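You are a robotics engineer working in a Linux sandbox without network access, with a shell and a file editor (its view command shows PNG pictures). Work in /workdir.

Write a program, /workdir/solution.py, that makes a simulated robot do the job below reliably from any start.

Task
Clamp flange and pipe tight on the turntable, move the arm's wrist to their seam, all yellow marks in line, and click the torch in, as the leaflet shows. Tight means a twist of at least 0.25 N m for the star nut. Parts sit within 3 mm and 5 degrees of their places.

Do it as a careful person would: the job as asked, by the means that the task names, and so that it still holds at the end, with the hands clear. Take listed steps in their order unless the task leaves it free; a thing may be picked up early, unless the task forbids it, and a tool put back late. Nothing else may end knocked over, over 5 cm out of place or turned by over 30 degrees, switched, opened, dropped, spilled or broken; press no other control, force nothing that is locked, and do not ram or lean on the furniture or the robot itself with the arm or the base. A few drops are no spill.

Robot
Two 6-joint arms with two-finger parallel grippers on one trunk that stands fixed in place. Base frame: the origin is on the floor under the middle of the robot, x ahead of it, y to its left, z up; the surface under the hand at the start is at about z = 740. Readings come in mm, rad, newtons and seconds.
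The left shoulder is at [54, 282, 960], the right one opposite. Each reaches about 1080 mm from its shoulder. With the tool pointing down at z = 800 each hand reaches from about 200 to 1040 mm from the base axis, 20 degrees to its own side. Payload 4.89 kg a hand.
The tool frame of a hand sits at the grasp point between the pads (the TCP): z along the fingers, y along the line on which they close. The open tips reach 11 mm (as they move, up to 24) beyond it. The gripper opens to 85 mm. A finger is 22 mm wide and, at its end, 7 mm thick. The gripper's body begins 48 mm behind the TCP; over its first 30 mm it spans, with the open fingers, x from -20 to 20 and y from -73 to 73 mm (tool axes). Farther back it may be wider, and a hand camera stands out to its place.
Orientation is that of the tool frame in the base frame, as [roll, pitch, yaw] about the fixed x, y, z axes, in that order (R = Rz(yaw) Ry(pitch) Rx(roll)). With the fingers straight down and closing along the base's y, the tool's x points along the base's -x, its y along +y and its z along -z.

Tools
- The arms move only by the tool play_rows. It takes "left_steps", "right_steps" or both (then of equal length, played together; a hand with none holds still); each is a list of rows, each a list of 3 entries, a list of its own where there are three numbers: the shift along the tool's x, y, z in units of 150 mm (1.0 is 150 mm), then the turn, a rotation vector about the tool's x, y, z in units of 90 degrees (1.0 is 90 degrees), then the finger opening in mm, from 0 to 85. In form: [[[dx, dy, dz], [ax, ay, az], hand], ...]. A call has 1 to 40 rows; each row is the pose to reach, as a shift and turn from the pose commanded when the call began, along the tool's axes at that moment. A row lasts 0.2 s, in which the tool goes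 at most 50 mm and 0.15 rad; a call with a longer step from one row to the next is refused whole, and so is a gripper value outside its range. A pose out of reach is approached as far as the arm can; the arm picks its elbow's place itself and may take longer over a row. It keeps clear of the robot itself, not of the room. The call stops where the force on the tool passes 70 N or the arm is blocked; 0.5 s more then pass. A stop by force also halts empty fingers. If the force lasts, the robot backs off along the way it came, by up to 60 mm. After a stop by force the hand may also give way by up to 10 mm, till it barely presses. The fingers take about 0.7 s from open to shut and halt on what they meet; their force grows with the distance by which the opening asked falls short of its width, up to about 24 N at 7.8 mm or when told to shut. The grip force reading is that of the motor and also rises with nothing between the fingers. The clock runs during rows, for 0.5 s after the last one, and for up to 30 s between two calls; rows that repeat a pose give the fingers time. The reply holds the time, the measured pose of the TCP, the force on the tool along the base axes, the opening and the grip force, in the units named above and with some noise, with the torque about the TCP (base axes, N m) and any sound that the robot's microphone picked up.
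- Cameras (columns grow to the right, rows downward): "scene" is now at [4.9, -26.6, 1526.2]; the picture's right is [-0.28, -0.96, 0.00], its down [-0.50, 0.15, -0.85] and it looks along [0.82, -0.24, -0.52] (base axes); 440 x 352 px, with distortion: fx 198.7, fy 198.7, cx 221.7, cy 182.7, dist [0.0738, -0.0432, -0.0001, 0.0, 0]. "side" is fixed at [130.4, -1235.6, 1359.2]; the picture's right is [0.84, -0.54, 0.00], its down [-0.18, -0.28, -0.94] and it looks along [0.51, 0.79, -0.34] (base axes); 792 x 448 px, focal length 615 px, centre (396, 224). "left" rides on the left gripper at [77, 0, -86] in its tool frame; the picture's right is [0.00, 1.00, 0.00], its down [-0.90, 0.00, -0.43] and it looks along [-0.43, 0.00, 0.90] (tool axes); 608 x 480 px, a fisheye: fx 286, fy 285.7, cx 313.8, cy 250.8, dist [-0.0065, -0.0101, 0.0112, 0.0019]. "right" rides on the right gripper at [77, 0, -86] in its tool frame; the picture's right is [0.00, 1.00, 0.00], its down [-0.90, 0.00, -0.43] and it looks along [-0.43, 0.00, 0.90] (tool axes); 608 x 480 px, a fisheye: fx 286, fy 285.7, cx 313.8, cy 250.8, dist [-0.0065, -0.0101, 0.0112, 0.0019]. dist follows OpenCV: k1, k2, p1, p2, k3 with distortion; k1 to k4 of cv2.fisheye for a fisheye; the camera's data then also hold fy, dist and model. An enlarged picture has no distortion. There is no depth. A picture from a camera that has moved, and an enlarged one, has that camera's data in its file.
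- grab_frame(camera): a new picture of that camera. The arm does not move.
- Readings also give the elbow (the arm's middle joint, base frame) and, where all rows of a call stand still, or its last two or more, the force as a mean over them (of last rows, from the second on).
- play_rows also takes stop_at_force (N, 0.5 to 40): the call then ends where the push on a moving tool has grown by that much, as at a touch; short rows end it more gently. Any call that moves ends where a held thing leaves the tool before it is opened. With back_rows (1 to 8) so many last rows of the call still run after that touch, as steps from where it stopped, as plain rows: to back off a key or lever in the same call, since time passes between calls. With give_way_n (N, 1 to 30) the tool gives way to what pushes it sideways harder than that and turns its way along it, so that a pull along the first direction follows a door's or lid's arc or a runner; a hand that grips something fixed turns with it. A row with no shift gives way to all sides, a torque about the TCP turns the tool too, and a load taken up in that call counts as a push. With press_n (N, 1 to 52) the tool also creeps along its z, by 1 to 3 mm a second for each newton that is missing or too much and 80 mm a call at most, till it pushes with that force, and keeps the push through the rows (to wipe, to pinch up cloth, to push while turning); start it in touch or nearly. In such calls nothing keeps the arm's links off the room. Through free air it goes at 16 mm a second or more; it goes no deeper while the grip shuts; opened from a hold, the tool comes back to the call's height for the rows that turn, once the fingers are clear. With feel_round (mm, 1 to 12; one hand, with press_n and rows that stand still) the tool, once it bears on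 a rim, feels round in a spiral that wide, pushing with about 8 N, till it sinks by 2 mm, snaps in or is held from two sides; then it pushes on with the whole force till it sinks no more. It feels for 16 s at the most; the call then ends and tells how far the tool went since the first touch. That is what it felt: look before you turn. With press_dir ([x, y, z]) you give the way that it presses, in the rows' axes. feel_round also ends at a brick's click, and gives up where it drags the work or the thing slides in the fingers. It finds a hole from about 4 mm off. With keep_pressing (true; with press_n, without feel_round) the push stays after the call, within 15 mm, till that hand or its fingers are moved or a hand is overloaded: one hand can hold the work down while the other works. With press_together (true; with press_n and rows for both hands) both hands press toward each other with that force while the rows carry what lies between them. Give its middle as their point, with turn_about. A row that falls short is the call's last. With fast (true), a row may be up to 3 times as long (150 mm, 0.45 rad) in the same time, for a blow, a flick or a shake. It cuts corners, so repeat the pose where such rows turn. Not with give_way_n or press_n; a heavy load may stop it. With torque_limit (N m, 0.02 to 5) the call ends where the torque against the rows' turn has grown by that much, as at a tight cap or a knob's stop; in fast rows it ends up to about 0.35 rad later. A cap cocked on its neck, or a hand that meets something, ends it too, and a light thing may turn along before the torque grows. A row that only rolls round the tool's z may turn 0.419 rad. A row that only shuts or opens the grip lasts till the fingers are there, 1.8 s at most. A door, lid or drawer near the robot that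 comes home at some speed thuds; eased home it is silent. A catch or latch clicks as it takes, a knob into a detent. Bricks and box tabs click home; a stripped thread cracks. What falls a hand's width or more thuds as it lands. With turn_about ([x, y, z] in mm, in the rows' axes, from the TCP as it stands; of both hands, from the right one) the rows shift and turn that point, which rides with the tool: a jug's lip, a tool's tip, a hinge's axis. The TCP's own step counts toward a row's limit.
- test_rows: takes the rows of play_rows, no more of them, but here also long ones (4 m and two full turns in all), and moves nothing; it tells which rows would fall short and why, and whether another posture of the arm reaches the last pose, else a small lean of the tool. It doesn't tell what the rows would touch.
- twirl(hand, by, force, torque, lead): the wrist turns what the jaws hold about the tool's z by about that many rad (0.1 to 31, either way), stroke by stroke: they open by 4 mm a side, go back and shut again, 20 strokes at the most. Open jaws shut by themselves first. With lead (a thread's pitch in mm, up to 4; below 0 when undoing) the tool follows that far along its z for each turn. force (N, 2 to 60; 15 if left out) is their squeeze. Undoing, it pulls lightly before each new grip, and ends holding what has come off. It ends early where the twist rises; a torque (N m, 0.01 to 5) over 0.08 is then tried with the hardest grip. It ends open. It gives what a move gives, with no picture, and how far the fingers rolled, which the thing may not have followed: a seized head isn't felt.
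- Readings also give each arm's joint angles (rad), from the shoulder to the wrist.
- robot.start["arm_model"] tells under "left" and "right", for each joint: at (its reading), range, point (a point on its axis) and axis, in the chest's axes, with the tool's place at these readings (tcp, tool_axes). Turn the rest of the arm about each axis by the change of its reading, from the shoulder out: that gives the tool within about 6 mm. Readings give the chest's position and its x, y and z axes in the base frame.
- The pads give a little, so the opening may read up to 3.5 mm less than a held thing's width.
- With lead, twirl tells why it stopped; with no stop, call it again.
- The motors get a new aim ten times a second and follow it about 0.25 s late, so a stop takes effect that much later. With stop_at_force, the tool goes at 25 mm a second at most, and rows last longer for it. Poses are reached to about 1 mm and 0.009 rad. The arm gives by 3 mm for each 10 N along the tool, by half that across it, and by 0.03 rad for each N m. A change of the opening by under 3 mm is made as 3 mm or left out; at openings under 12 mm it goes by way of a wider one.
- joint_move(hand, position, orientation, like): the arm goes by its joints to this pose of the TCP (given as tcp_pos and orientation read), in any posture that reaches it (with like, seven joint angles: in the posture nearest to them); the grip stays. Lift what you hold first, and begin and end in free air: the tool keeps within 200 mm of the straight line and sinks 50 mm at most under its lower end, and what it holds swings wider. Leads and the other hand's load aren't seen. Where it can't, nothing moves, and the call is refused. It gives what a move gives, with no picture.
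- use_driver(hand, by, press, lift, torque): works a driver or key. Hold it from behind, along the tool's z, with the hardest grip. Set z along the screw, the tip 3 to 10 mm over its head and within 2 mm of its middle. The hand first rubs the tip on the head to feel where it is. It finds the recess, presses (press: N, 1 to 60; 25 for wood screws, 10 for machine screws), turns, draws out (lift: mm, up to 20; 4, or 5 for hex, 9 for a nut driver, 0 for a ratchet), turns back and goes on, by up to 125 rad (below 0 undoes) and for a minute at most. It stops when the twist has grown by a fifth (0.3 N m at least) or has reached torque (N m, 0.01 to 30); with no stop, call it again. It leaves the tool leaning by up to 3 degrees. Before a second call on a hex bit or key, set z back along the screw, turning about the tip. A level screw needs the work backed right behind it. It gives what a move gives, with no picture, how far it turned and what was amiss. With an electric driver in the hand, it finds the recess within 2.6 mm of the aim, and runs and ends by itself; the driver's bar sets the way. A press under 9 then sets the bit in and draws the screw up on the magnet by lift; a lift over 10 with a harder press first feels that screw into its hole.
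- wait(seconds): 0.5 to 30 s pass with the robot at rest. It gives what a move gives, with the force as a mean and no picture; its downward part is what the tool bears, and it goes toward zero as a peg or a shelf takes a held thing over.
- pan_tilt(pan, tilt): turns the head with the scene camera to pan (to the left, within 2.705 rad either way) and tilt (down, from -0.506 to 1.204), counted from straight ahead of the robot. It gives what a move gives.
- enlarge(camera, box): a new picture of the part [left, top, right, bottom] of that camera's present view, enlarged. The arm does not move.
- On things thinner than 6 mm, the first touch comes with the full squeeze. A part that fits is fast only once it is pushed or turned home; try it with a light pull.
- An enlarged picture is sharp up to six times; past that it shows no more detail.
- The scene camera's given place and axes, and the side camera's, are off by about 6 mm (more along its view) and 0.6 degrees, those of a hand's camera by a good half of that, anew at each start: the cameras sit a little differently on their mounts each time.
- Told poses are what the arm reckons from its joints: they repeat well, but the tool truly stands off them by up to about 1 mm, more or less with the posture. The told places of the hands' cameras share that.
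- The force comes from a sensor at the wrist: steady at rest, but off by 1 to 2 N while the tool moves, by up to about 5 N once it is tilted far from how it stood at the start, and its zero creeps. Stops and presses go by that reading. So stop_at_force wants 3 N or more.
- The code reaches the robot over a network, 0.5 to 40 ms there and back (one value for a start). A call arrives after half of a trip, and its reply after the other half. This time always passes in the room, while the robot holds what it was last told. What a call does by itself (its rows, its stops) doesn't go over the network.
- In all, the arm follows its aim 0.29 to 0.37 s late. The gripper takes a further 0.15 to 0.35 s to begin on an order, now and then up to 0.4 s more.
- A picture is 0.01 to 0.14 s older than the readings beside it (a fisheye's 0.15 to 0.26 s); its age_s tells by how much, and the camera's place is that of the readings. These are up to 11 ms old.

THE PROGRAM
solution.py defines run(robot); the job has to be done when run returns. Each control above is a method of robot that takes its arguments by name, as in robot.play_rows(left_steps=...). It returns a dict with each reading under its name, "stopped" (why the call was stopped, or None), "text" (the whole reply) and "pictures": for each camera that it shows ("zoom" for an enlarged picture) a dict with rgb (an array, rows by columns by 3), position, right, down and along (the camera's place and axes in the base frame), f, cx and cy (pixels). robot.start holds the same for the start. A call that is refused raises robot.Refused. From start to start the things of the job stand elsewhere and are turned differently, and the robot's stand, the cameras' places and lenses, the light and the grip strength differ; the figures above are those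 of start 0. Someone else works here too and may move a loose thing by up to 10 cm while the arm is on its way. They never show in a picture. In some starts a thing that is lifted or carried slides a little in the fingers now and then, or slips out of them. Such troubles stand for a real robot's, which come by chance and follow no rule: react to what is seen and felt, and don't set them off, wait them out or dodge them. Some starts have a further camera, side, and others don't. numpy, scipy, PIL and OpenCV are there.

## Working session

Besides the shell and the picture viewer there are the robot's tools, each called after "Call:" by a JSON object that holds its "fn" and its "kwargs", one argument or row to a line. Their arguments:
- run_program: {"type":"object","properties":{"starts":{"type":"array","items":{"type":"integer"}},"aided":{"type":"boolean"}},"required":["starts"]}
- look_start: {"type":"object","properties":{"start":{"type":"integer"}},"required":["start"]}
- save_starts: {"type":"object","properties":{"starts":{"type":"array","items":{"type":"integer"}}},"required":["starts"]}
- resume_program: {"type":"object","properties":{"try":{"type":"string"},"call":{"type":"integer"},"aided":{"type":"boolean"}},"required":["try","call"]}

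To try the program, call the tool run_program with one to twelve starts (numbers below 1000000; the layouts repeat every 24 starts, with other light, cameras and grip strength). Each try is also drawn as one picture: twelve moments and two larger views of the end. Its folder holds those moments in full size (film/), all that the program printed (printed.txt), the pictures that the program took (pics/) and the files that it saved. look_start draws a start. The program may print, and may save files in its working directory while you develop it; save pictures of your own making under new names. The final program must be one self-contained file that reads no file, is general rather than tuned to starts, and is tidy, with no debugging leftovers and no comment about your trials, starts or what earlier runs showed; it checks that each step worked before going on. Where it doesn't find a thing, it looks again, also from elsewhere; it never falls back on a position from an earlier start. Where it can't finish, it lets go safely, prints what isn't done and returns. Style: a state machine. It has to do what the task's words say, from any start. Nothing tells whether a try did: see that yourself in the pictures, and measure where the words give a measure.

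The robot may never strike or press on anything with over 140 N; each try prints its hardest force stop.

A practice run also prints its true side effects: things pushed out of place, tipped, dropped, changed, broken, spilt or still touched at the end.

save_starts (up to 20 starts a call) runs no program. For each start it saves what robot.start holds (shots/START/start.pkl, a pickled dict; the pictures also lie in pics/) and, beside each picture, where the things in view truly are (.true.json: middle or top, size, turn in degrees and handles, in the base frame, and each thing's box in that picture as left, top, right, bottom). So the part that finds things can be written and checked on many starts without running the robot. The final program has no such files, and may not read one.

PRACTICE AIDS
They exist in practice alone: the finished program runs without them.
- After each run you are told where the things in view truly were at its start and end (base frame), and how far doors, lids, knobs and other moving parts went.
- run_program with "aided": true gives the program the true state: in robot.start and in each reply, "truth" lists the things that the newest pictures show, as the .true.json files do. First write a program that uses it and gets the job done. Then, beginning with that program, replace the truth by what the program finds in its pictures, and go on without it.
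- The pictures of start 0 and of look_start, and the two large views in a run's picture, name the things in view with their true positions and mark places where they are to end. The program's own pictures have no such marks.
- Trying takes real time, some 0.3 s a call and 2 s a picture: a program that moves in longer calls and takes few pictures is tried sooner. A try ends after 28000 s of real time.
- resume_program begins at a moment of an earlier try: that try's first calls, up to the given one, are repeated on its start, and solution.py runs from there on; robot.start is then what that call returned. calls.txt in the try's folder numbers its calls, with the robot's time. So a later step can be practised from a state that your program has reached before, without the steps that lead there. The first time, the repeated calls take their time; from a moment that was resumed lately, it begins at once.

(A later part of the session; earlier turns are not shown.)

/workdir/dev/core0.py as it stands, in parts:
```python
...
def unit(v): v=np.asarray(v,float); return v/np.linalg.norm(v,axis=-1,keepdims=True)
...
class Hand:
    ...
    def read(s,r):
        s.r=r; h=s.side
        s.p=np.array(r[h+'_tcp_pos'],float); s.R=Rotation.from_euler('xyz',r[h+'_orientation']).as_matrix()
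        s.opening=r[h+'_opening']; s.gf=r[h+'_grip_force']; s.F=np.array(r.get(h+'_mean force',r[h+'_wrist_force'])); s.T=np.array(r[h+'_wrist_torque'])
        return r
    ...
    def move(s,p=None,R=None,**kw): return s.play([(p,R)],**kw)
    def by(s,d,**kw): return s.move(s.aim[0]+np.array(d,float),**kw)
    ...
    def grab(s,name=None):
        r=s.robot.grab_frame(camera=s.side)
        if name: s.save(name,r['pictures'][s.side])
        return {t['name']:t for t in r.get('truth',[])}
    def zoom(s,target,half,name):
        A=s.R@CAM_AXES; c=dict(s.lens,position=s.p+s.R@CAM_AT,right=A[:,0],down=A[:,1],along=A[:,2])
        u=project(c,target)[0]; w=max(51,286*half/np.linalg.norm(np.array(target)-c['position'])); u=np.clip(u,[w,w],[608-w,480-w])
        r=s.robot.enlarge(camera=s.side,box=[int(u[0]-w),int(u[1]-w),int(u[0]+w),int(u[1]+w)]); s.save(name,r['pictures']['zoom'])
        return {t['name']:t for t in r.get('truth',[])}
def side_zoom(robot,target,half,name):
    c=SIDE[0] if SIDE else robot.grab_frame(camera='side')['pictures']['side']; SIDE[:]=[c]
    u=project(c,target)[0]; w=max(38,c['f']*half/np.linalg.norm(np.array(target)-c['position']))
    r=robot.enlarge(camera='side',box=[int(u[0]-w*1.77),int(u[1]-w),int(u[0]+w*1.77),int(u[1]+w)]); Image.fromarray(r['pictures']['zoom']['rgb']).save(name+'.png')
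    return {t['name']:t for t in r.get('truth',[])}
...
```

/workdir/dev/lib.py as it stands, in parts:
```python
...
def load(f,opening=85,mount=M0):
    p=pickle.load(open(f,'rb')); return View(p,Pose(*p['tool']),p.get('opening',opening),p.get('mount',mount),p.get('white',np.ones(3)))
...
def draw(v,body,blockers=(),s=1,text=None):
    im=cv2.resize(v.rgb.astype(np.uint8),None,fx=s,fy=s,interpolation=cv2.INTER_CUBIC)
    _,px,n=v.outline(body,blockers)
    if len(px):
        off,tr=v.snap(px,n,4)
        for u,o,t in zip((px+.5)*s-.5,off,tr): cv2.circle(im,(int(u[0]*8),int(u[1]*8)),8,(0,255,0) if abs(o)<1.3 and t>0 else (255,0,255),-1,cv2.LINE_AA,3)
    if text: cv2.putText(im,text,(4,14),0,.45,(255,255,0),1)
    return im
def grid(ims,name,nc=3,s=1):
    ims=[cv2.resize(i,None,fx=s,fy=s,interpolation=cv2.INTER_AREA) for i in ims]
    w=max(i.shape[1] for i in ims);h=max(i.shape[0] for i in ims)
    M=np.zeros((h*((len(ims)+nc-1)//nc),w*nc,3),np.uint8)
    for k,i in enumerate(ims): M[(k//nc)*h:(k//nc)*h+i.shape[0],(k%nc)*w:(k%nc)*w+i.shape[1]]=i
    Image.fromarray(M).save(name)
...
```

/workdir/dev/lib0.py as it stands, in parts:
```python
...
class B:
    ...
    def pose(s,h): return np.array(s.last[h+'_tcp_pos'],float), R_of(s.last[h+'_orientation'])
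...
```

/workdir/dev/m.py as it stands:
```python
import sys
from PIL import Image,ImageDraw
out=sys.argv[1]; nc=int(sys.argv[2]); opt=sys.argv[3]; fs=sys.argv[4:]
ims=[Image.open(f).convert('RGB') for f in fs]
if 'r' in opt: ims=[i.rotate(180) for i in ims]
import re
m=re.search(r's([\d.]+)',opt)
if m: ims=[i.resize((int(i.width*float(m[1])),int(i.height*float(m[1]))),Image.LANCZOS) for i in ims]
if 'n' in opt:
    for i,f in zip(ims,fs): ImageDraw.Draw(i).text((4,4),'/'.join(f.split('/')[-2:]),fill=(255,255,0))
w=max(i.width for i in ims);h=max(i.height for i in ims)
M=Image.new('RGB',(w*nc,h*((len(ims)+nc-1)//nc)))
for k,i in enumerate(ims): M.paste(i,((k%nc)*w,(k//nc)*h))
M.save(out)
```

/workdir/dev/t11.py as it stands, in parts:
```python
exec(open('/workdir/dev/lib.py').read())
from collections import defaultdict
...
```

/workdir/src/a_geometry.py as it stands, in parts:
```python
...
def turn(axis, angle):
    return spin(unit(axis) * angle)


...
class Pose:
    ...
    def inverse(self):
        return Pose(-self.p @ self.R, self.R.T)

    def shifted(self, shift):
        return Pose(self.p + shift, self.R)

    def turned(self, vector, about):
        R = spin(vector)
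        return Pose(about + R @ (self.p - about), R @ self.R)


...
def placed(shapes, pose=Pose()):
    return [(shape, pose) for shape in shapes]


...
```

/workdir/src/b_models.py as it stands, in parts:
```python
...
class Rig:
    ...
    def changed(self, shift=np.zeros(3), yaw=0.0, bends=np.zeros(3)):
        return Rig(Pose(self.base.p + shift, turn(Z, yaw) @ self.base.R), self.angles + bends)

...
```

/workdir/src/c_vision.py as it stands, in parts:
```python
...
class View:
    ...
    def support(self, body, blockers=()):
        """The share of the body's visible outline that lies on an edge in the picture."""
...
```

View /workdir/my/a.png

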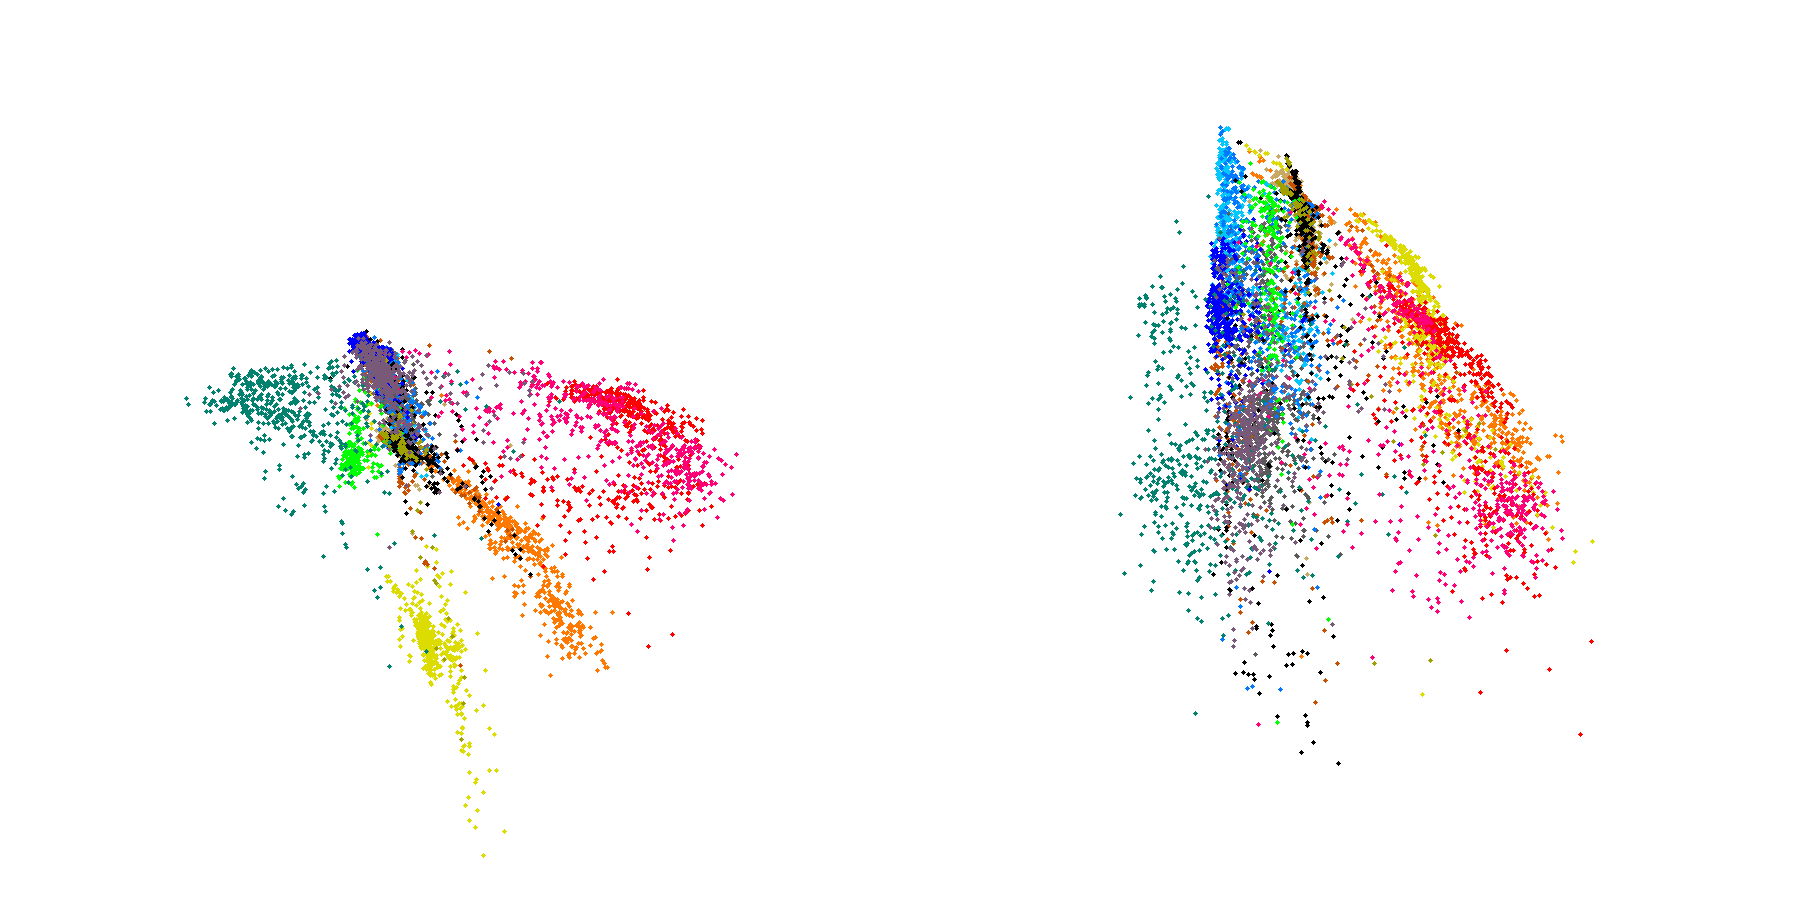

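```bash
cd /workdir && cat > dev/t12.py <<'EOF'
exec(open('/workdir/dev/lib.py').read())
ims=[]
def free(pose,x,frame): 
    return pose.turned(frame.R@x[3:6],pose.p).shifted(frame.R@x[:3])
for n in('h1z','h2z'):
    v=load(f'runs/010_start0/{n}.pkl',26.8)
    g=v.tool@Pose([0,0,13],turn(Y,-15)@turn(Y,-90))@Pose([0,0,-28])
    x=fit([v],lambda x,_:placed(TORCH.shapes,free(g,x,v.tool)),[4,1,4,1,4,1],(16,12,8,5,3,3)); p=free(g,x,v.tool); h=v.tool.inverse()@p
    print(n,x,h.p,h.z,h.at([0,0,-115]),p.at([0,0,-19.5]),v.support(placed(TORCH.shapes,p))); ims.append(draw(v,placed(TORCH.shapes,p)))
rig=Rig(Pose([920,-340,740]),[14.7,89.8,45]); B=placed(TORCH.shapes,p)
x=fit([v],lambda x,_:rig.changed(x[:3],0,x[3:]).arm(),[1,1,1,1,1,1],(8,5,3,3),B); print(x); r=rig.changed(x[:3],0,x[3:]); ims.append(draw(v,r.arm(),B)); print(r.socket.p,r.socket.z,rig.socket.p,rig.socket.z)
for f,th,op,up in(('007_start0/m0',MANDREL,26.4,50),('008_start0/pipe 0',PIPE,33.2,45.3),('008_start0/brass0',WASHER,39.6,24.7)):
    v=load(f'runs/{f}.pkl',op); g=Pose(v.tool.p-Z*up); rig=Rig(Pose([920,-340,740]),[90,45,0])
    x=fit([v],lambda x,_:placed(th.shapes,free(g,x,v.tool))+[(TURNTABLE,rig.stud.shifted(x[6:]))],[4,1,3,.5,3,.1,1,1,1],(12,8,5,3,3)); p=free(g,x,v.tool)
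    print(f,v.tool.p,x,p.p,p.z,v.support(placed(th.shapes,p))); ims.append(draw(v,placed(th.shapes,p)+[(TURNTABLE,rig.stud.shifted(x[6:]))]))
grid(ims,'my/a.png',3)
EOF
time python dev/t12.py
```

```text
h1z [ 0.22  0.19 -0.4  -0.16  0.17  0.59] [27.26  0.19 19.85] [-0.97 -0.01 -0.26] [138.43   1.41  49.29] [ 891.12 -489.48  857.65] 0.92131507396698
h2z [ 0.26  0.23 -0.47 -0.11  0.16  0.43] [27.3   0.23 19.77] [-0.97 -0.01 -0.26] [138.46   1.12  49.23] [ 820.44 -308.26  990.91] 0.8242793679237366
[ 0.41 -1.03  0.27 -0.1   0.13  0.11]
[ 793.35 -250.    901.27] [ 0.18 -0.69  0.71] [ 792.73 -248.97  901.  ] [ 0.18 -0.68  0.71]
007_start0/m0 [ 820.9 -130.   955.2] [ 0.27 -0.1   0.07 -0.05 -0.14 -0.    0.22  0.   -0.23] [ 820.63 -130.1   905.13] [-0. -0.  1.] 0.9134437441825867
008_start0/pipe 0 [ 820.3 -129.4  950. ] [-0.26 -0.01  0.45  0.14  0.79 -0.    0.06  0.24 -0.38] [ 820.56 -129.41  904.25] [0.01 0.   1.  ] 0.825632631778717
008_start0/brass0 [ 820.3 -129.8  929.8] [-2.02  0.18  1.29 -0.    0.97  0.   -0.02  0.2  -0.32] [ 822.32 -129.61  903.81] [0.02 0.   1.  ] 0.9649122953414917
real	0m2.254s
user	0m2.115s
sys	0m0.147s
```

View /workdir/my/a.png

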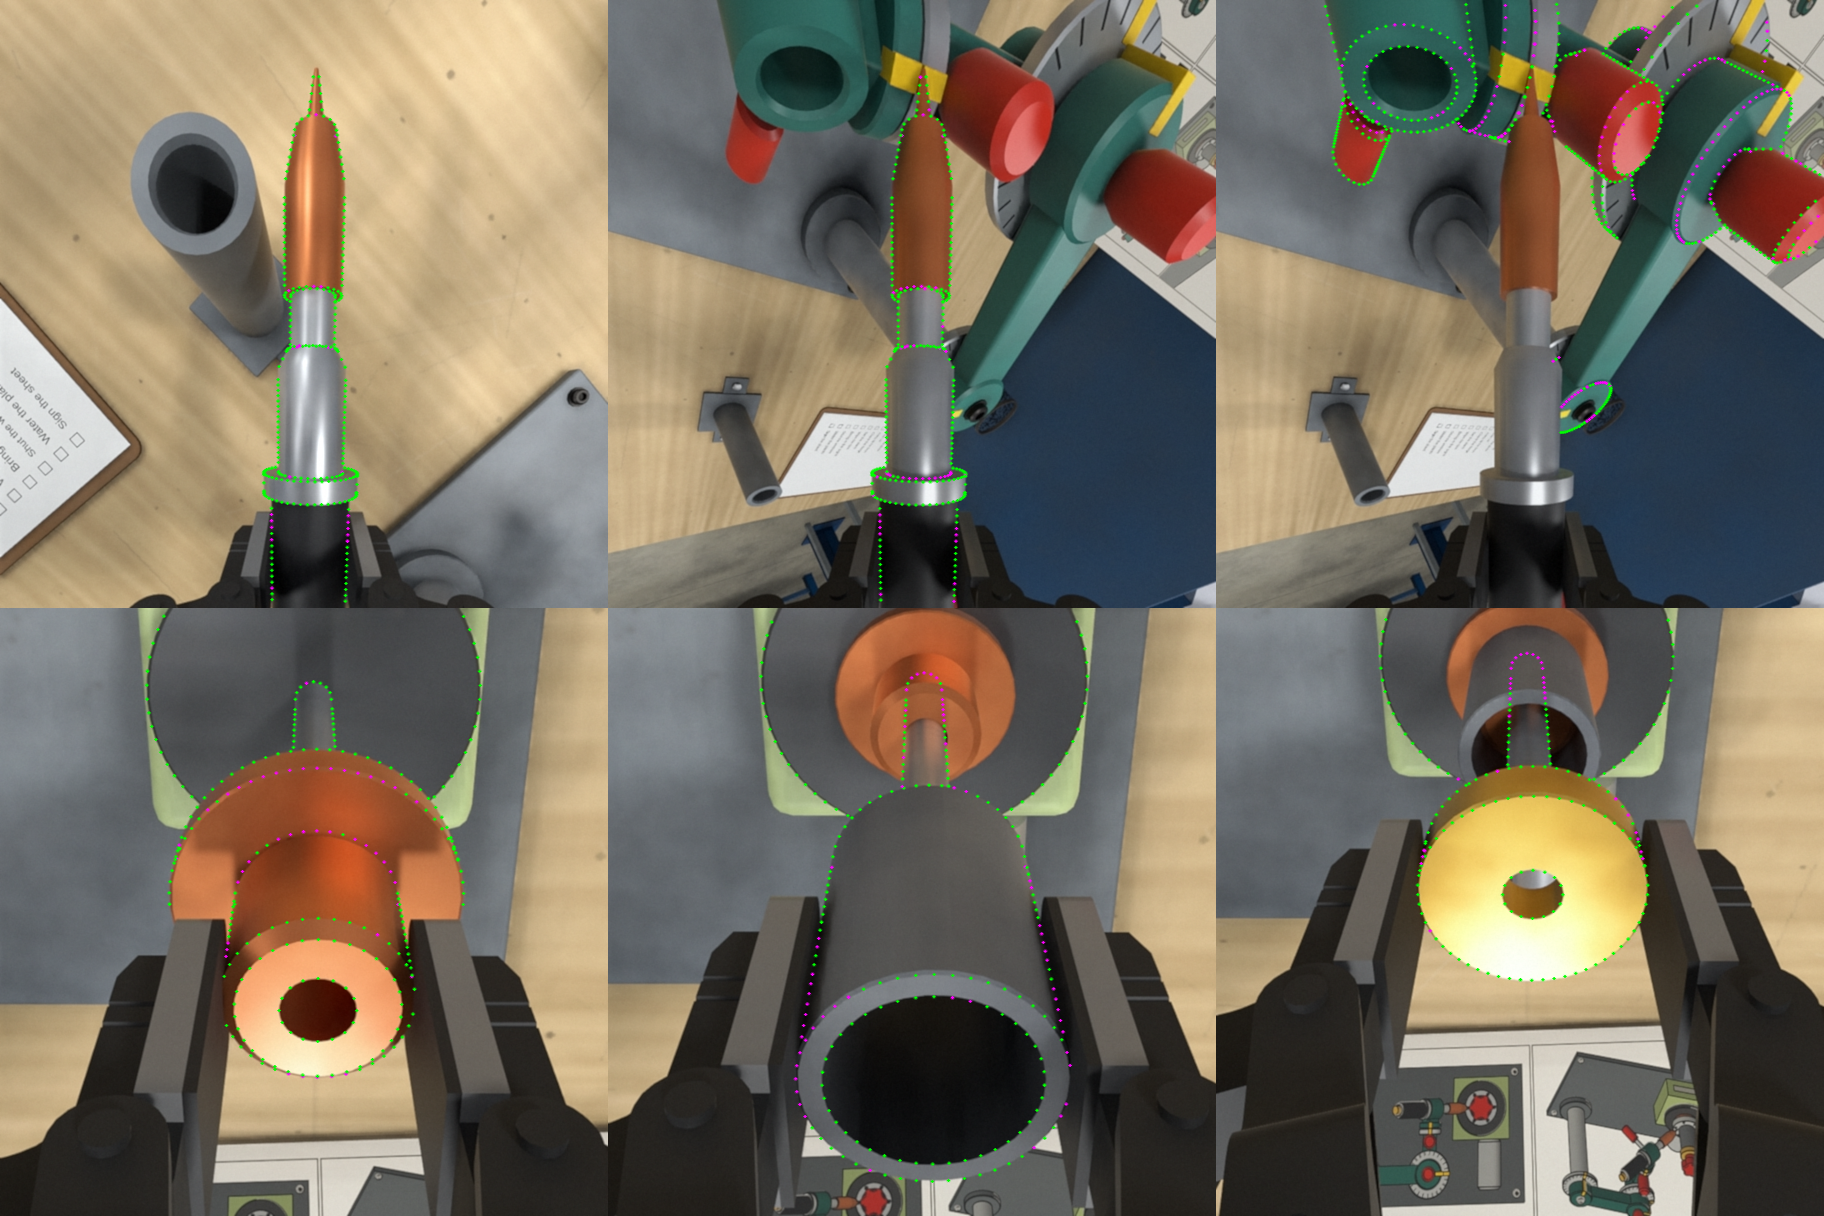

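```bash
cd /workdir && cat > dev/e6.py <<'EOF'
def show(h,name=None):
    t=h.grab(name); print({k:v.get('now') for k,v in t.items() if 'now' in v},t.get('teaching torch',{}).get('centre')); return t
def run(robot):
    R=Hand(robot,'right')
    hp=np.array([27.3,.23,19.77]); hz=unit(hp-[138.46,1.12,49.23])
    K=np.array([793.2,-249.7,901.2]); a=turn(Z,14.5)@unit([0,-1,1])
    cur=R.R@hz; Ri=turn(np.cross(cur,a),np.degrees(np.arccos(cur@a)))@R.R
    at=lambda d:K+a*(15+d)-Ri@hp
    R.move(at(140),Ri,step=15); R.move(at(122),step=6); show(R); R.zoom(R.p+R.R@[90,0,30],45,'i0')
    for d in(80,45,35,28,20,12,8,5,3,1.5,0,-1.5,-3,-5,-7):
        r=R.move(at(d),step=5,stop_at_force=30,hold=2); show(R)
        if d in(28,0): R.zoom(R.p+R.R@[40,0,20],45,f'i{d}_')
        if r['stopped'] or 'click' in r['text']: break
    side_zoom(robot,K,90,'s0')
    R.move(grip=45); show(R); R.by(-R.R[:,2]*60); show(R); R.zoom(K,70,'i9'); side_zoom(robot,K,90,'s1')
EOF
cat dev/core0.py dev/e6.py > solution.py
```

```text
(no output)
```

Call:
{"fn": "resume_program", "kwargs": {
  "try": "010_start0",
  "call": 213,
  "aided": true
}}

```text
start 0: the program ran to its end; ended at 335 s after 44 calls; force stops 0; side effects: none; picture: runs/011_start0/film.png
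truly, at the start (base frame, mm): copper mandrel middle [706.0, -52.0, 758.0], turned -99.0 degrees; steel flange middle [851.0, 43.0, 746.0], turned 94.0 degrees; pipe stub middle [718.0, 58.0, 765.0], turned -52.0 degrees; brass clamp washer middle [983.0, 39.0, 745.0], turned -174.0 degrees; star nut middle [796.0, 250.0, 755.0], turned -110.0 degrees; teaching torch middle [893.0, -489.0, 756.0], turned -45.0 degrees; forearm middle [788.0, -352.0, 910.0], turned to 45.0 degrees (shut 15.0, open 120.0); wrist middle [743.0, -412.0, 901.0], turned to 0.0 degrees (shut 0.0, open 60.0); upper arm middle [856.0, -340.0, 945.0], turned to 90.0 degrees (shut -15.0, open 105.0)
truly, at the end (base frame, mm): copper mandrel middle [820.0, -130.0, 825.0], turned -99.0 degrees; steel flange middle [790.0, 40.0, 746.0], turned -134.0 degrees; pipe stub middle [820.0, -130.0, 840.0], turned -54.0 degrees; brass clamp washer middle [820.0, -130.0, 870.0], turned 174.0 degrees; star nut middle [820.0, -130.0, 907.0], turned -69.0 degrees; teaching torch middle [791.0, -241.0, 898.0], turned -99.0 degrees; wrist middle [801.0, -249.0, 893.0], turned to 45.2 degrees (shut 0.0, open 60.0); forearm middle [873.0, -228.0, 910.0], turned to 86.1 degrees (shut 15.0, open 120.0); upper arm middle [904.0, -278.0, 945.0], turned to 14.7 degrees (shut -15.0, open 105.0)
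truly, parts that move: forearm turns from 15 (shut) to 120 (open) degrees: 45 at the start, 45 to 90 on the way, 86.1 at the end; wrist turns from 0 (shut) to 60 (open) degrees: 0 at the start, 0 to 45.2 on the way, 45.2 at the end; upper arm turns from -15 (shut) to 105 (open) degrees: 90 at the start, -0 to 90 on the way, 14.7 at the end
14.7} [794.0, -254.0, 906.0]
 321.4 r move [ 794.5 -281.9  946.7] [  6.3 -43.2 -54. ] F [-0.7  1.6 -4.3] T [-0.31, -0.29, -0.14] op 26.4 23.8 stops so far: 1, the hardest at 73 N
{'wrist': 45.0, 'forearm': 89.7, 'upper arm': 14.8} [793.0, -252.0, 903.0]
 322.6 r move [ 793.8 -279.6  944.1] [  6.3 -43.2 -54. ] F [-1.1  1.8 -4. ] T [-0.28, -0.29, -0.14] op 26.4 23.9 stops so far: 1, the hardest at 73 N
{'wrist': 45.0, 'forearm': 89.7, 'upper arm': 14.8} [792.0, -250.0, 900.0]
 323.8 r move [ 793.6 -278.6  943.3] [  6.3 -43.2 -54. ] F [-0.5  1.3 -4.2] T [-0.33, -0.33, -0.12] op 26.4 23.8 stops so far: 1, the hardest at 73 N
{'wrist': 45.0, 'forearm': 89.8, 'upper arm': 14.9} [792.0, -249.0, 900.0]
 325.0 r move [ 793.2 -277.4  942.2] [  6.2 -43.3 -54.1] F [ 0.1  0.3 -3.5] T [-0.33, -0.29, -0.2] op 26.4 24.3 stops so far: 1, the hardest at 73 N
{'wrist': 45.0, 'forearm': 89.7, 'upper arm': 14.9} [792.0, -247.0, 898.0]
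 326.3 r move [ 793.1 -277.   942.2] [  6.2 -43.4 -54.1] F [ 0.6 -0.9 -2.3] T [-0.33, -0.29, -0.21] op 26.4 23.7 stops so far: 1, the hardest at 73 N
{'wrist': 44.9, 'forearm': 89.5, 'upper arm': 14.8} [792.0, -247.0, 898.0]
 327.8 r move [ 792.9 -276.8  941.9] [  6.3 -43.5 -54.2] F [ 0.4 -1.5  1.1] T [-0.28, -0.29, -0.2] op 26.4 24.0 stops so far: 1, the hardest at 73 N
{'wrist': 44.9, 'forearm': 89.4, 'upper arm': 14.7} [792.0, -247.0, 898.0]
 329.0 r move [ 792.6 -275.5  941.7] [  6.5 -43.6 -54.4] F [ 1.6 -1.8  2.5] T [-0.23, -0.34, -0.29] op 26.4 23.7 stops so far: 1, the hardest at 73 N
{'wrist': 45.0, 'forearm': 88.7, 'upper arm': 14.6} [792.0, -245.0, 898.0]
 330.2 r move [ 792.2 -272.8  941.4] [  6.9 -43.7 -54.6] F [ 0.2 -1.9  7.8] T [-0.04, -0.42, -0.32] op 26.4 24.1 stops so far: 1, the hardest at 73 N
{'wrist': 44.9, 'forearm': 87.1, 'upper arm': 14.5} [791.0, -242.0, 898.0]
 331.6 r move [ 791.7 -271.6  940.9] [  7.1 -44.2 -54.9] F [-0.6 -2.6 16.1] T [-0.04, -0.54, -0.49] op 26.8 23.5 stops so far: 1, the hardest at 73 N
{'wrist': 45.2, 'forearm': 86.2, 'upper arm': 14.5} [791.0, -241.0, 898.0]
 333.9 r move [ 791.5 -271.9  941.1] [  7.1 -44.4 -55.1] F [-1.   1.8 -1.6] T [-0.29, -0.24, -0.16] op 44.8 0.1 stops so far: 1, the hardest at 73 N
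{'wrist': 45.2, 'forearm': 86.1, 'upper arm': 14.7} [791.0, -241.0, 898.0]
 334.9 r move [ 753.7 -256.9  973.6] [  6.7 -43.3 -54. ] F [-1.1  2.1 -2.4] T [-0.32, -0.36, -0.18] op 44.8 0.1 stops so far: 1, the hardest at 73 N
{'wrist': 45.2, 'forearm': 86.1, 'upper arm': 14.7} [791.0, -241.0, 898.0]
```

```bash
cd /workdir; cut -c1-250 runs/011_start0/printed.txt | sed 's/stops so far.*//' | head -90; python dev/m.py my/a.png 3 ns0.8 runs/011_start0/[is]*.png
```

```text
 306.8 r move [ 818.1 -372.1 1040. ] [  6.2 -43.2 -54. ] F [-1.6  2.7 -4.4] T [-0.42, -0.39, -0.22] op 26.8 23.9 
 308.3 r move [ 814.4 -359.4 1026.7] [  6.2 -43.2 -54.1] F [-1.5  2.1 -4.4] T [-0.34, -0.36, -0.15] op 26.8 23.9 
{'upper arm': 14.7, 'wrist': 45.0, 'forearm': 89.8} [813.0, -330.0, 983.0]
 311.4 r move [ 806.9 -331.2  997.3] [  6.2 -43.2 -54.1] F [-1.1  1.9 -4.2] T [-0.31, -0.28, -0.16] op 26.8 23.3 
{'upper arm': 14.7, 'wrist': 45.0, 'forearm': 89.8} [806.0, -301.0, 954.0]
 314.0 r move [ 801.7 -306.3  973. ] [  6.2 -43.2 -54.1] F [-1.2  2.2 -3.9] T [-0.28, -0.3, -0.16] op 26.8 24.2 
{'wrist': 45.0, 'upper arm': 14.7, 'forearm': 89.8} [800.0, -276.0, 929.0]
 315.6 r move [ 798.4 -300.1  965.4] [  6.2 -43.2 -54.1] F [-1.3  1.9 -3.9] T [-0.28, -0.3, -0.11] op 26.8 24.1 
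{'wrist': 45.0, 'upper arm': 14.7, 'forearm': 89.8} [797.0, -270.0, 922.0]
 317.1 r move [ 797.6 -295.8  960.4] [  6.2 -43.2 -54.1] F [-0.6  1.7 -4.1] T [-0.33, -0.27, -0.2] op 26.8 23.9 
{'wrist': 45.0, 'upper arm': 14.9, 'forearm': 89.8} [796.0, -266.0, 917.0]
 318.7 r move [ 796.8 -289.8  954.7] [  6.1 -43.3 -54.1] F [-1.2  1.1 -4.6] T [-0.4, -0.3, -0.15] op 26.4 23.9 
{'wrist': 45.0, 'forearm': 89.8, 'upper arm': 14.8} [795.0, -260.0, 911.0]
 320.2 r move [ 795.1 -284.2  949.7] [  6.2 -43.3 -54.1] F [-0.1  0.6 -4.8] T [-0.41, -0.34, -0.23] op 26.4 23.9 
{'wrist': 45.0, 'forearm': 89.6, 'upper arm': 14.7} [794.0, -254.0, 906.0]
 321.4 r move [ 794.5 -281.9  946.7] [  6.3 -43.2 -54. ] F [-0.7  1.6 -4.3] T [-0.31, -0.29, -0.14] op 26.4 23.8 
{'wrist': 45.0, 'forearm': 89.7, 'upper arm': 14.8} [793.0, -252.0, 903.0]
 322.6 r move [ 793.8 -279.6  944.1] [  6.3 -43.2 -54. ] F [-1.1  1.8 -4. ] T [-0.28, -0.29, -0.14] op 26.4 23.9 
{'wrist': 45.0, 'forearm': 89.7, 'upper arm': 14.8} [792.0, -250.0, 900.0]
 323.8 r move [ 793.6 -278.6  943.3] [  6.3 -43.2 -54. ] F [-0.5  1.3 -4.2] T [-0.33, -0.33, -0.12] op 26.4 23.8 
{'wrist': 45.0, 'forearm': 89.8, 'upper arm': 14.9} [792.0, -249.0, 900.0]
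 325.0 r move [ 793.2 -277.4  942.2] [  6.2 -43.3 -54.1] F [ 0.1  0.3 -3.5] T [-0.33, -0.29, -0.2] op 26.4 24.3 
{'wrist': 45.0, 'forearm': 89.7, 'upper arm': 14.9} [792.0, -247.0, 898.0]
 326.3 r move [ 793.1 -277.   942.2] [  6.2 -43.4 -54.1] F [ 0.6 -0.9 -2.3] T [-0.33, -0.29, -0.21] op 26.4 23.7 
{'wrist': 44.9, 'forearm': 89.5, 'upper arm': 14.8} [792.0, -247.0, 898.0]
 327.8 r move [ 792.9 -276.8  941.9] [  6.3 -43.5 -54.2] F [ 0.4 -1.5  1.1] T [-0.28, -0.29, -0.2] op 26.4 24.0 
{'wrist': 44.9, 'forearm': 89.4, 'upper arm': 14.7} [792.0, -247.0, 898.0]
 329.0 r move [ 792.6 -275.5  941.7] [  6.5 -43.6 -54.4] F [ 1.6 -1.8  2.5] T [-0.23, -0.34, -0.29] op 26.4 23.7 
{'wrist': 45.0, 'forearm': 88.7, 'upper arm': 14.6} [792.0, -245.0, 898.0]
 330.2 r move [ 792.2 -272.8  941.4] [  6.9 -43.7 -54.6] F [ 0.2 -1.9  7.8] T [-0.04, -0.42, -0.32] op 26.4 24.1 
{'wrist': 44.9, 'forearm': 87.1, 'upper arm': 14.5} [791.0, -242.0, 898.0]
 331.6 r move [ 791.7 -271.6  940.9] [  7.1 -44.2 -54.9] F [-0.6 -2.6 16.1] T [-0.04, -0.54, -0.49] op 26.8 23.5 
{'wrist': 45.2, 'forearm': 86.2, 'upper arm': 14.5} [791.0, -241.0, 898.0]
 333.9 r move [ 791.5 -271.9  941.1] [  7.1 -44.4 -55.1] F [-1.   1.8 -1.6] T [-0.29, -0.24, -0.16] op 44.8 0.1 
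{'wrist': 45.2, 'forearm': 86.1, 'upper arm': 14.7} [791.0, -241.0, 898.0]
 334.9 r move [ 753.7 -256.9  973.6] [  6.7 -43.3 -54. ] F [-1.1  2.1 -2.4] T [-0.32, -0.36, -0.18] op 44.8 0.1 
{'wrist': 45.2, 'forearm': 86.1, 'upper arm': 14.7} [791.0, -241.0, 898.0]
```

View /workdir/my/a.png

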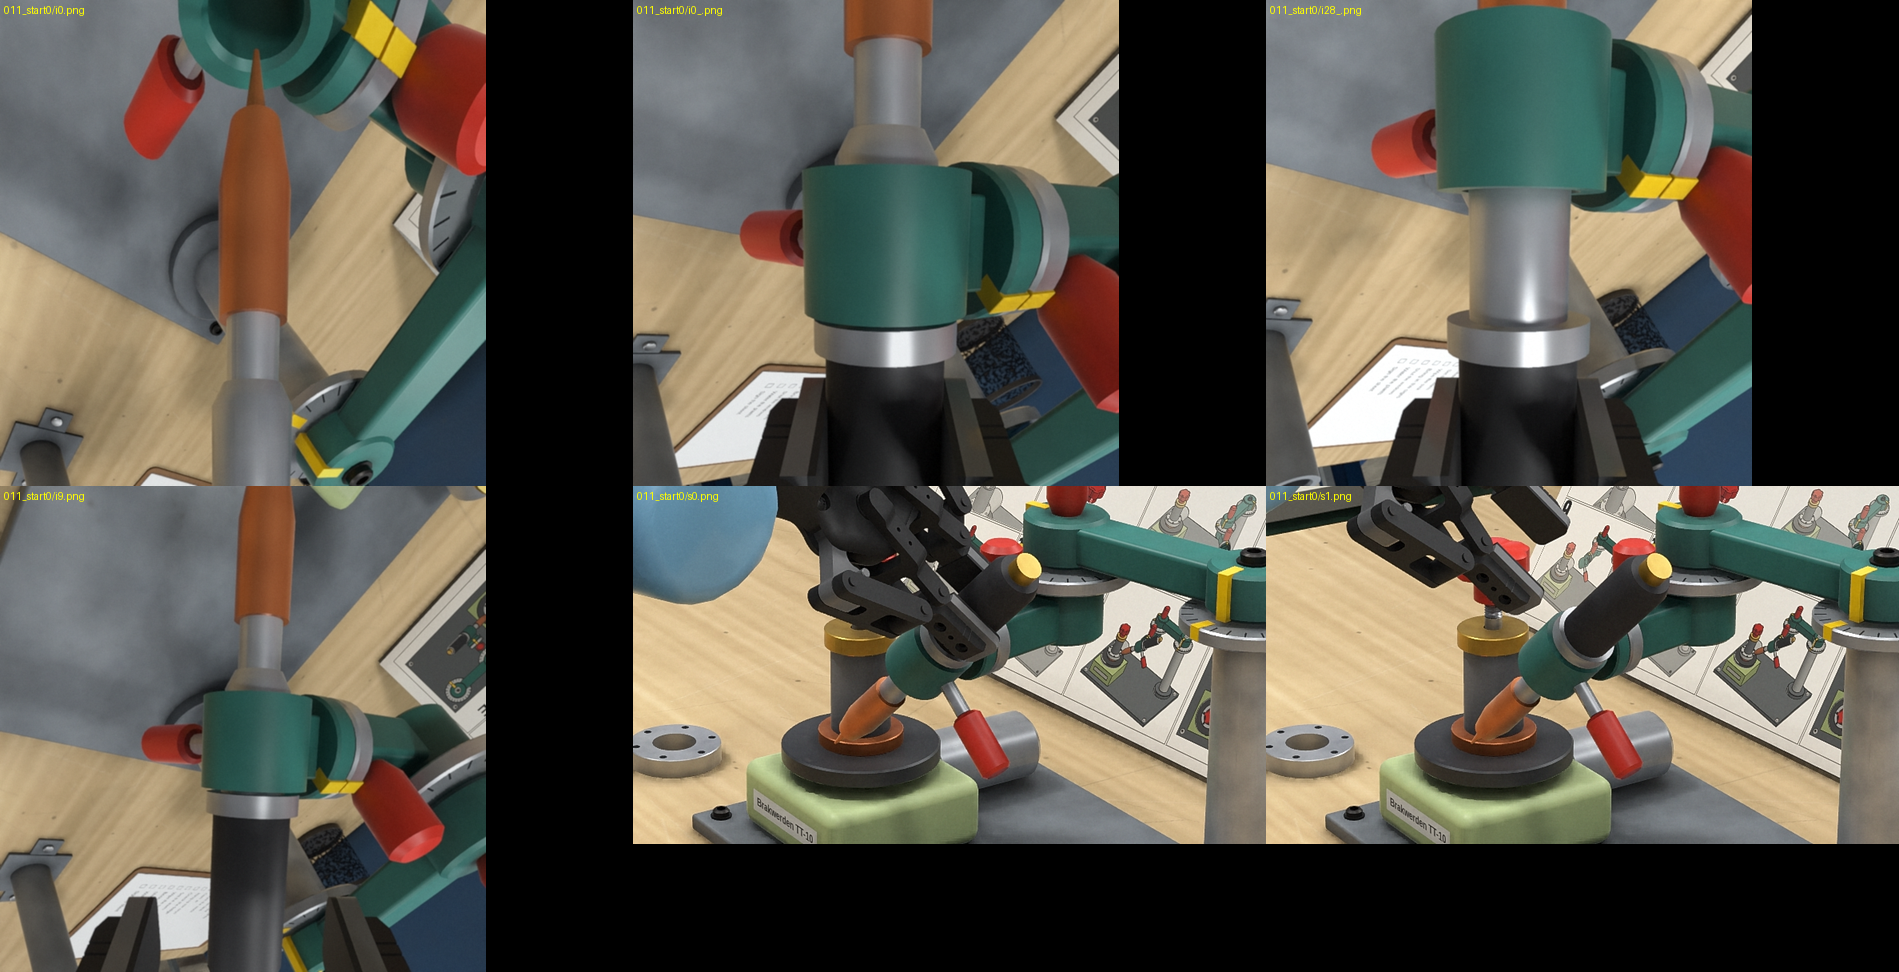

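```bash
cd /workdir && cat > dev/t13.py <<'EOF'
exec(open('/workdir/dev/lib.py').read())
ims=[]
for n,op,fo in(('i0_',26.4,89.5),('i9',45,86.1)):
    v=load(f'{sys.argv[1]}/{n}.pkl',op); rig=Rig(Pose([920.4,-341,740]),[14.7,fo,45])
    def build(x,_):
        r=rig.changed(x[:3],0,x[3:6]); return r.arm()+placed(TORCH.shapes,r.socket@Pose([0,0,16+x[6]]))
    x=fit([v],build,[1,1,1,1,1,1,3],(12,8,5,3,3)); print(n,x,'gap',1+x[6]); ims.append(draw(v,build(x,v),s=1.5))
grid(ims,'my/a.png',2)
EOF
python dev/t13.py runs/011_start0
cat > dev/e6.py <<'EOF'
def show(h,name=None):
    t=h.grab(name); print({k:v.get('now') for k,v in t.items() if 'now' in v},t.get('teaching torch',{}).get('centre')); return t
def run(robot):
    R=Hand(robot,'right')
    hp=np.array([27.3,.23,19.77]); hz=unit(hp-[138.46,1.12,49.23])
    K=np.array([793.2,-249.7,901.2]); a=turn(Z,14.5)@unit([0,-1,1])
    cur=R.R@hz; Ri=turn(np.cross(cur,a),np.degrees(np.arccos(cur@a)))@R.R
    at=lambda d:K+a*(15+d)-Ri@hp
    R.move(at(140),Ri,step=15); R.move(at(122),step=6); R.move(at(10),step=10); R.move(at(4),step=3,hold=2); F0=R.F
    R.move(at(-1),step=3,hold=2); show(R)
    for k in range(1,9):
        r=R.move(at(-1-.4*k)-Z*1.4*k,step=5,stop_at_force=40,hold=2); show(R); print('axial',(R.F-F0)@a)
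        if r['stopped'] or 'click' in r['text']: break
    R.zoom(R.p+R.R@[40,0,20],45,f'i0_')
    R.move(at(0),step=2,hold=2); show(R); R.move(at(4),step=2,hold=2); show(R); print('axial',(R.F-F0)@a); R.move(at(0),step=2,hold=2); show(R)
    R.move(grip=45); show(R); R.by(-R.R[:,2]*60); show(R); R.zoom(K,70,'i9')
EOF
cat dev/core0.py dev/e6.py > solution.py
```

```text
i0_ [ 0.06 -0.01  0.13 -0.02  0.09 -0.01  0.43] gap 1.4278757384915641
i9 [ 0.5  -0.49 -0.74 -0.19  0.15  0.35  0.41] gap 1.409532821513665
```

Call:
{"fn": "resume_program", "kwargs": {
  "try": "010_start0",
  "call": 213,
  "aided": true
}}

```text
start 0: the program ran to its end; ended at 332 s after 30 calls; force stops 0; side effects: none; picture: runs/012_start0/film.png
truly, at the start (base frame, mm): copper mandrel middle [706.0, -52.0, 758.0], turned -99.0 degrees; steel flange middle [851.0, 43.0, 746.0], turned 94.0 degrees; pipe stub middle [718.0, 58.0, 765.0], turned -52.0 degrees; brass clamp washer middle [983.0, 39.0, 745.0], turned -174.0 degrees; star nut middle [796.0, 250.0, 755.0], turned -110.0 degrees; teaching torch middle [893.0, -489.0, 756.0], turned -45.0 degrees; forearm middle [788.0, -352.0, 910.0], turned to 45.0 degrees (shut 15.0, open 120.0); wrist middle [743.0, -412.0, 901.0], turned to 0.0 degrees (shut 0.0, open 60.0); upper arm middle [856.0, -340.0, 945.0], turned to 90.0 degrees (shut -15.0, open 105.0)
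truly, at the end (base frame, mm): copper mandrel middle [820.0, -130.0, 825.0], turned -99.0 degrees; steel flange middle [790.0, 40.0, 746.0], turned -134.0 degrees; pipe stub middle [820.0, -130.0, 840.0], turned -54.0 degrees; brass clamp washer middle [820.0, -130.0, 870.0], turned 174.0 degrees; star nut middle [820.0, -130.0, 907.0], turned -69.0 degrees; teaching torch middle [792.0, -248.0, 897.0], turned -101.0 degrees; wrist middle [802.0, -256.0, 893.0], turned to 44.9 degrees (shut 0.0, open 60.0); forearm middle [872.0, -229.0, 910.0], turned to 90.2 degrees (shut 15.0, open 120.0); upper arm middle [903.0, -278.0, 945.0], turned to 15.1 degrees (shut -15.0, open 105.0)
truly, parts that move: forearm turns from 15 (shut) to 120 (open) degrees: 45 at the start, 45 to 90.2 on the way, 90.2 at the end; wrist turns from 0 (shut) to 60 (open) degrees: 0 at the start, 0 to 59.4 on the way, 44.9 at the end; upper arm turns from -15 (shut) to 105 (open) degrees: 90 at the start, 14.4 to 90 on the way, 15.1 at the end
arm': 14.6} [792.0, -246.0, 898.0]
axial 6.39231218149441
 316.6 r move [ 792.3 -275.   941.1] [  7.2 -43.8 -54.4] F [ 0.1 -1.4  8.7] T [-0.15, -0.38, -0.29] op 26.8 24.0 stops so far: 1, the hardest at 73 N
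{'wrist': 45.0, 'forearm': 88.2, 'upper arm': 14.6} [792.0, -245.0, 898.0]
axial 11.534960171095749
 318.1 r move [ 792.7 -274.8  940.3] [  7.6 -44.2 -54.5] F [ 0.1 -1.5 18.6] T [-0.12, -0.51, -0.34] op 26.4 24.1 stops so far: 1, the hardest at 73 N
{'wrist': 45.7, 'forearm': 87.8, 'upper arm': 14.6} [792.0, -244.0, 898.0]
axial 18.576821294658842
 319.6 r move [ 792.1 -275.2  934.8] [  7.9 -44.5 -55.2] F [ 0.8 -2.4 21.1] T [0.18, -0.76, -0.54] op 28.4 23.6 heard: snap stops so far: 1, the hardest at 73 N
{'wrist': 52.9, 'forearm': 86.8, 'upper arm': 14.6} [791.0, -241.0, 898.0]
axial 21.081995533783182
 320.8 r move [ 792.7 -274.9  933.2] [  7.7 -44.5 -55.5] F [-2.1 -4.3 19.7] T [0.16, -0.7, -0.66] op 28.8 24.2 stops so far: 1, the hardest at 73 N
{'wrist': 54.5, 'forearm': 86.6, 'upper arm': 14.4} [791.0, -240.0, 898.0]
axial 20.936976088766958
 322.0 r move [ 792.1 -274.4  929.4] [  7.8 -44.2 -55.6] F [-0.3 -3.9 17.5] T [0.35, -0.72, -0.63] op 30.4 24.1 heard: click stops so far: 1, the hardest at 73 N
{'wrist': 59.4, 'forearm': 85.5, 'upper arm': 14.4} [791.0, -238.0, 898.0]
axial 19.361240527442114
 324.5 r move [ 792.2 -275.5  930. ] [  7.  -43.5 -55. ] F [-2.3 -1.5 -1.2] T [-0.03, -0.52, -0.55] op 30.4 24.1 stops so far: 1, the hardest at 73 N
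{'wrist': 58.9, 'forearm': 85.9, 'upper arm': 14.7} [790.0, -239.0, 898.0]
 327.1 r move [ 794.  -277.5  939.1] [  6.2 -43.3 -53.9] F [ -3.1   3.2 -13.6] T [-0.57, -0.39, -0.23] op 26.4 23.4 heard: click, click stops so far: 1, the hardest at 73 N
{'wrist': 45.2, 'forearm': 90.2, 'upper arm': 15.1} [791.0, -248.0, 898.0]
axial -7.969249429757777
 328.5 r move [ 793.8 -277.3  939.6] [  6.1 -43.3 -54. ] F [ -0.2   3.7 -21.1] T [-0.57, -0.4, -0.2] op 26.4 23.6 stops so far: 1, the hardest at 73 N
{'wrist': 44.6, 'forearm': 90.2, 'upper arm': 15.1} [792.0, -248.0, 897.0]
 331.0 r move [ 793.7 -276.9  939.6] [  6.2 -43.3 -53.9] F [-2.2  2.6 -4.4] T [-0.31, -0.4, -0.18] op 44.8 0.1 stops so far: 1, the hardest at 73 N
{'wrist': 44.9, 'forearm': 90.2, 'upper arm': 15.1} [792.0, -248.0, 897.0]
 332.0 r move [ 754.9 -263.3  988.7] [  6.2 -43.3 -53.9] F [-0.9  2.4 -2.3] T [-0.37, -0.34, -0.23] op 44.8 0.0 stops so far: 1, the hardest at 73 N
{'wrist': 44.9, 'forearm': 90.2, 'upper arm': 15.1} [792.0, -248.0, 897.0]
```

```bash
cd /workdir; cut -c1-250 runs/012_start0/printed.txt | sed 's/stops so far.*//' | head -90
```

```text
 306.8 r move [ 817.9 -371.9 1039.9] [  6.6 -43.1 -54.4] F [-1.5  2.6 -4.6] T [-0.42, -0.38, -0.21] op 26.8 23.7 
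 308.2 r move [ 814.5 -360.3 1027.1] [  6.6 -43.1 -54.4] F [-1.1  2.1 -4. ] T [-0.33, -0.29, -0.18] op 26.8 24.2 
 311.2 r move [ 794.6 -283.3  947. ] [  6.6 -43.2 -54. ] F [-1.   2.2 -3.2] T [-0.31, -0.25, -0.16] op 26.8 23.6 
 312.8 r move [ 793.4 -279.2  943.2] [  6.6 -43.2 -54. ] F [-0.1  1.7 -4.5] T [-0.4, -0.31, -0.2] op 26.8 23.4 
 314.2 r move [ 793.6 -276.2  942. ] [  6.6 -43.4 -54.1] F [-0.1 -1.9 -1.8] T [-0.37, -0.36, -0.21] op 26.8 24.0 
{'wrist': 45.0, 'forearm': 89.3, 'upper arm': 14.5} [792.0, -246.0, 898.0]
 315.4 r move [ 793.1 -276.6  941.7] [  6.8 -43.6 -54.2] F [ 2.1 -0.6  1.7] T [-0.32, -0.42, -0.26] op 26.8 23.3 
{'wrist': 45.0, 'forearm': 89.2, 'upper arm': 14.6} [792.0, -246.0, 898.0]
axial 6.39231218149441
 316.6 r move [ 792.3 -275.   941.1] [  7.2 -43.8 -54.4] F [ 0.1 -1.4  8.7] T [-0.15, -0.38, -0.29] op 26.8 24.0 
{'wrist': 45.0, 'forearm': 88.2, 'upper arm': 14.6} [792.0, -245.0, 898.0]
axial 11.534960171095749
 318.1 r move [ 792.7 -274.8  940.3] [  7.6 -44.2 -54.5] F [ 0.1 -1.5 18.6] T [-0.12, -0.51, -0.34] op 26.4 24.1 
{'wrist': 45.7, 'forearm': 87.8, 'upper arm': 14.6} [792.0, -244.0, 898.0]
axial 18.576821294658842
 319.6 r move [ 792.1 -275.2  934.8] [  7.9 -44.5 -55.2] F [ 0.8 -2.4 21.1] T [0.18, -0.76, -0.54] op 28.4 23.6 heard: snap 
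{'wrist': 52.9, 'forearm': 86.8, 'upper arm': 14.6} [791.0, -241.0, 898.0]
axial 21.081995533783182
 320.8 r move [ 792.7 -274.9  933.2] [  7.7 -44.5 -55.5] F [-2.1 -4.3 19.7] T [0.16, -0.7, -0.66] op 28.8 24.2 
{'wrist': 54.5, 'forearm': 86.6, 'upper arm': 14.4} [791.0, -240.0, 898.0]
axial 20.936976088766958
 322.0 r move [ 792.1 -274.4  929.4] [  7.8 -44.2 -55.6] F [-0.3 -3.9 17.5] T [0.35, -0.72, -0.63] op 30.4 24.1 heard: click 
{'wrist': 59.4, 'forearm': 85.5, 'upper arm': 14.4} [791.0, -238.0, 898.0]
axial 19.361240527442114
 324.5 r move [ 792.2 -275.5  930. ] [  7.  -43.5 -55. ] F [-2.3 -1.5 -1.2] T [-0.03, -0.52, -0.55] op 30.4 24.1 
{'wrist': 58.9, 'forearm': 85.9, 'upper arm': 14.7} [790.0, -239.0, 898.0]
 327.1 r move [ 794.  -277.5  939.1] [  6.2 -43.3 -53.9] F [ -3.1   3.2 -13.6] T [-0.57, -0.39, -0.23] op 26.4 23.4 heard: click, click 
{'wrist': 45.2, 'forearm': 90.2, 'upper arm': 15.1} [791.0, -248.0, 898.0]
axial -7.969249429757777
 328.5 r move [ 793.8 -277.3  939.6] [  6.1 -43.3 -54. ] F [ -0.2   3.7 -21.1] T [-0.57, -0.4, -0.2] op 26.4 23.6 
{'wrist': 44.6, 'forearm': 90.2, 'upper arm': 15.1} [792.0, -248.0, 897.0]
 331.0 r move [ 793.7 -276.9  939.6] [  6.2 -43.3 -53.9] F [-2.2  2.6 -4.4] T [-0.31, -0.4, -0.18] op 44.8 0.1 
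{'wrist': 44.9, 'forearm': 90.2, 'upper arm': 15.1} [792.0, -248.0, 897.0]
 332.0 r move [ 754.9 -263.3  988.7] [  6.2 -43.3 -53.9] F [-0.9  2.4 -2.3] T [-0.37, -0.34, -0.23] op 44.8 0.0 
{'wrist': 44.9, 'forearm': 90.2, 'upper arm': 15.1} [792.0, -248.0, 897.0]
```

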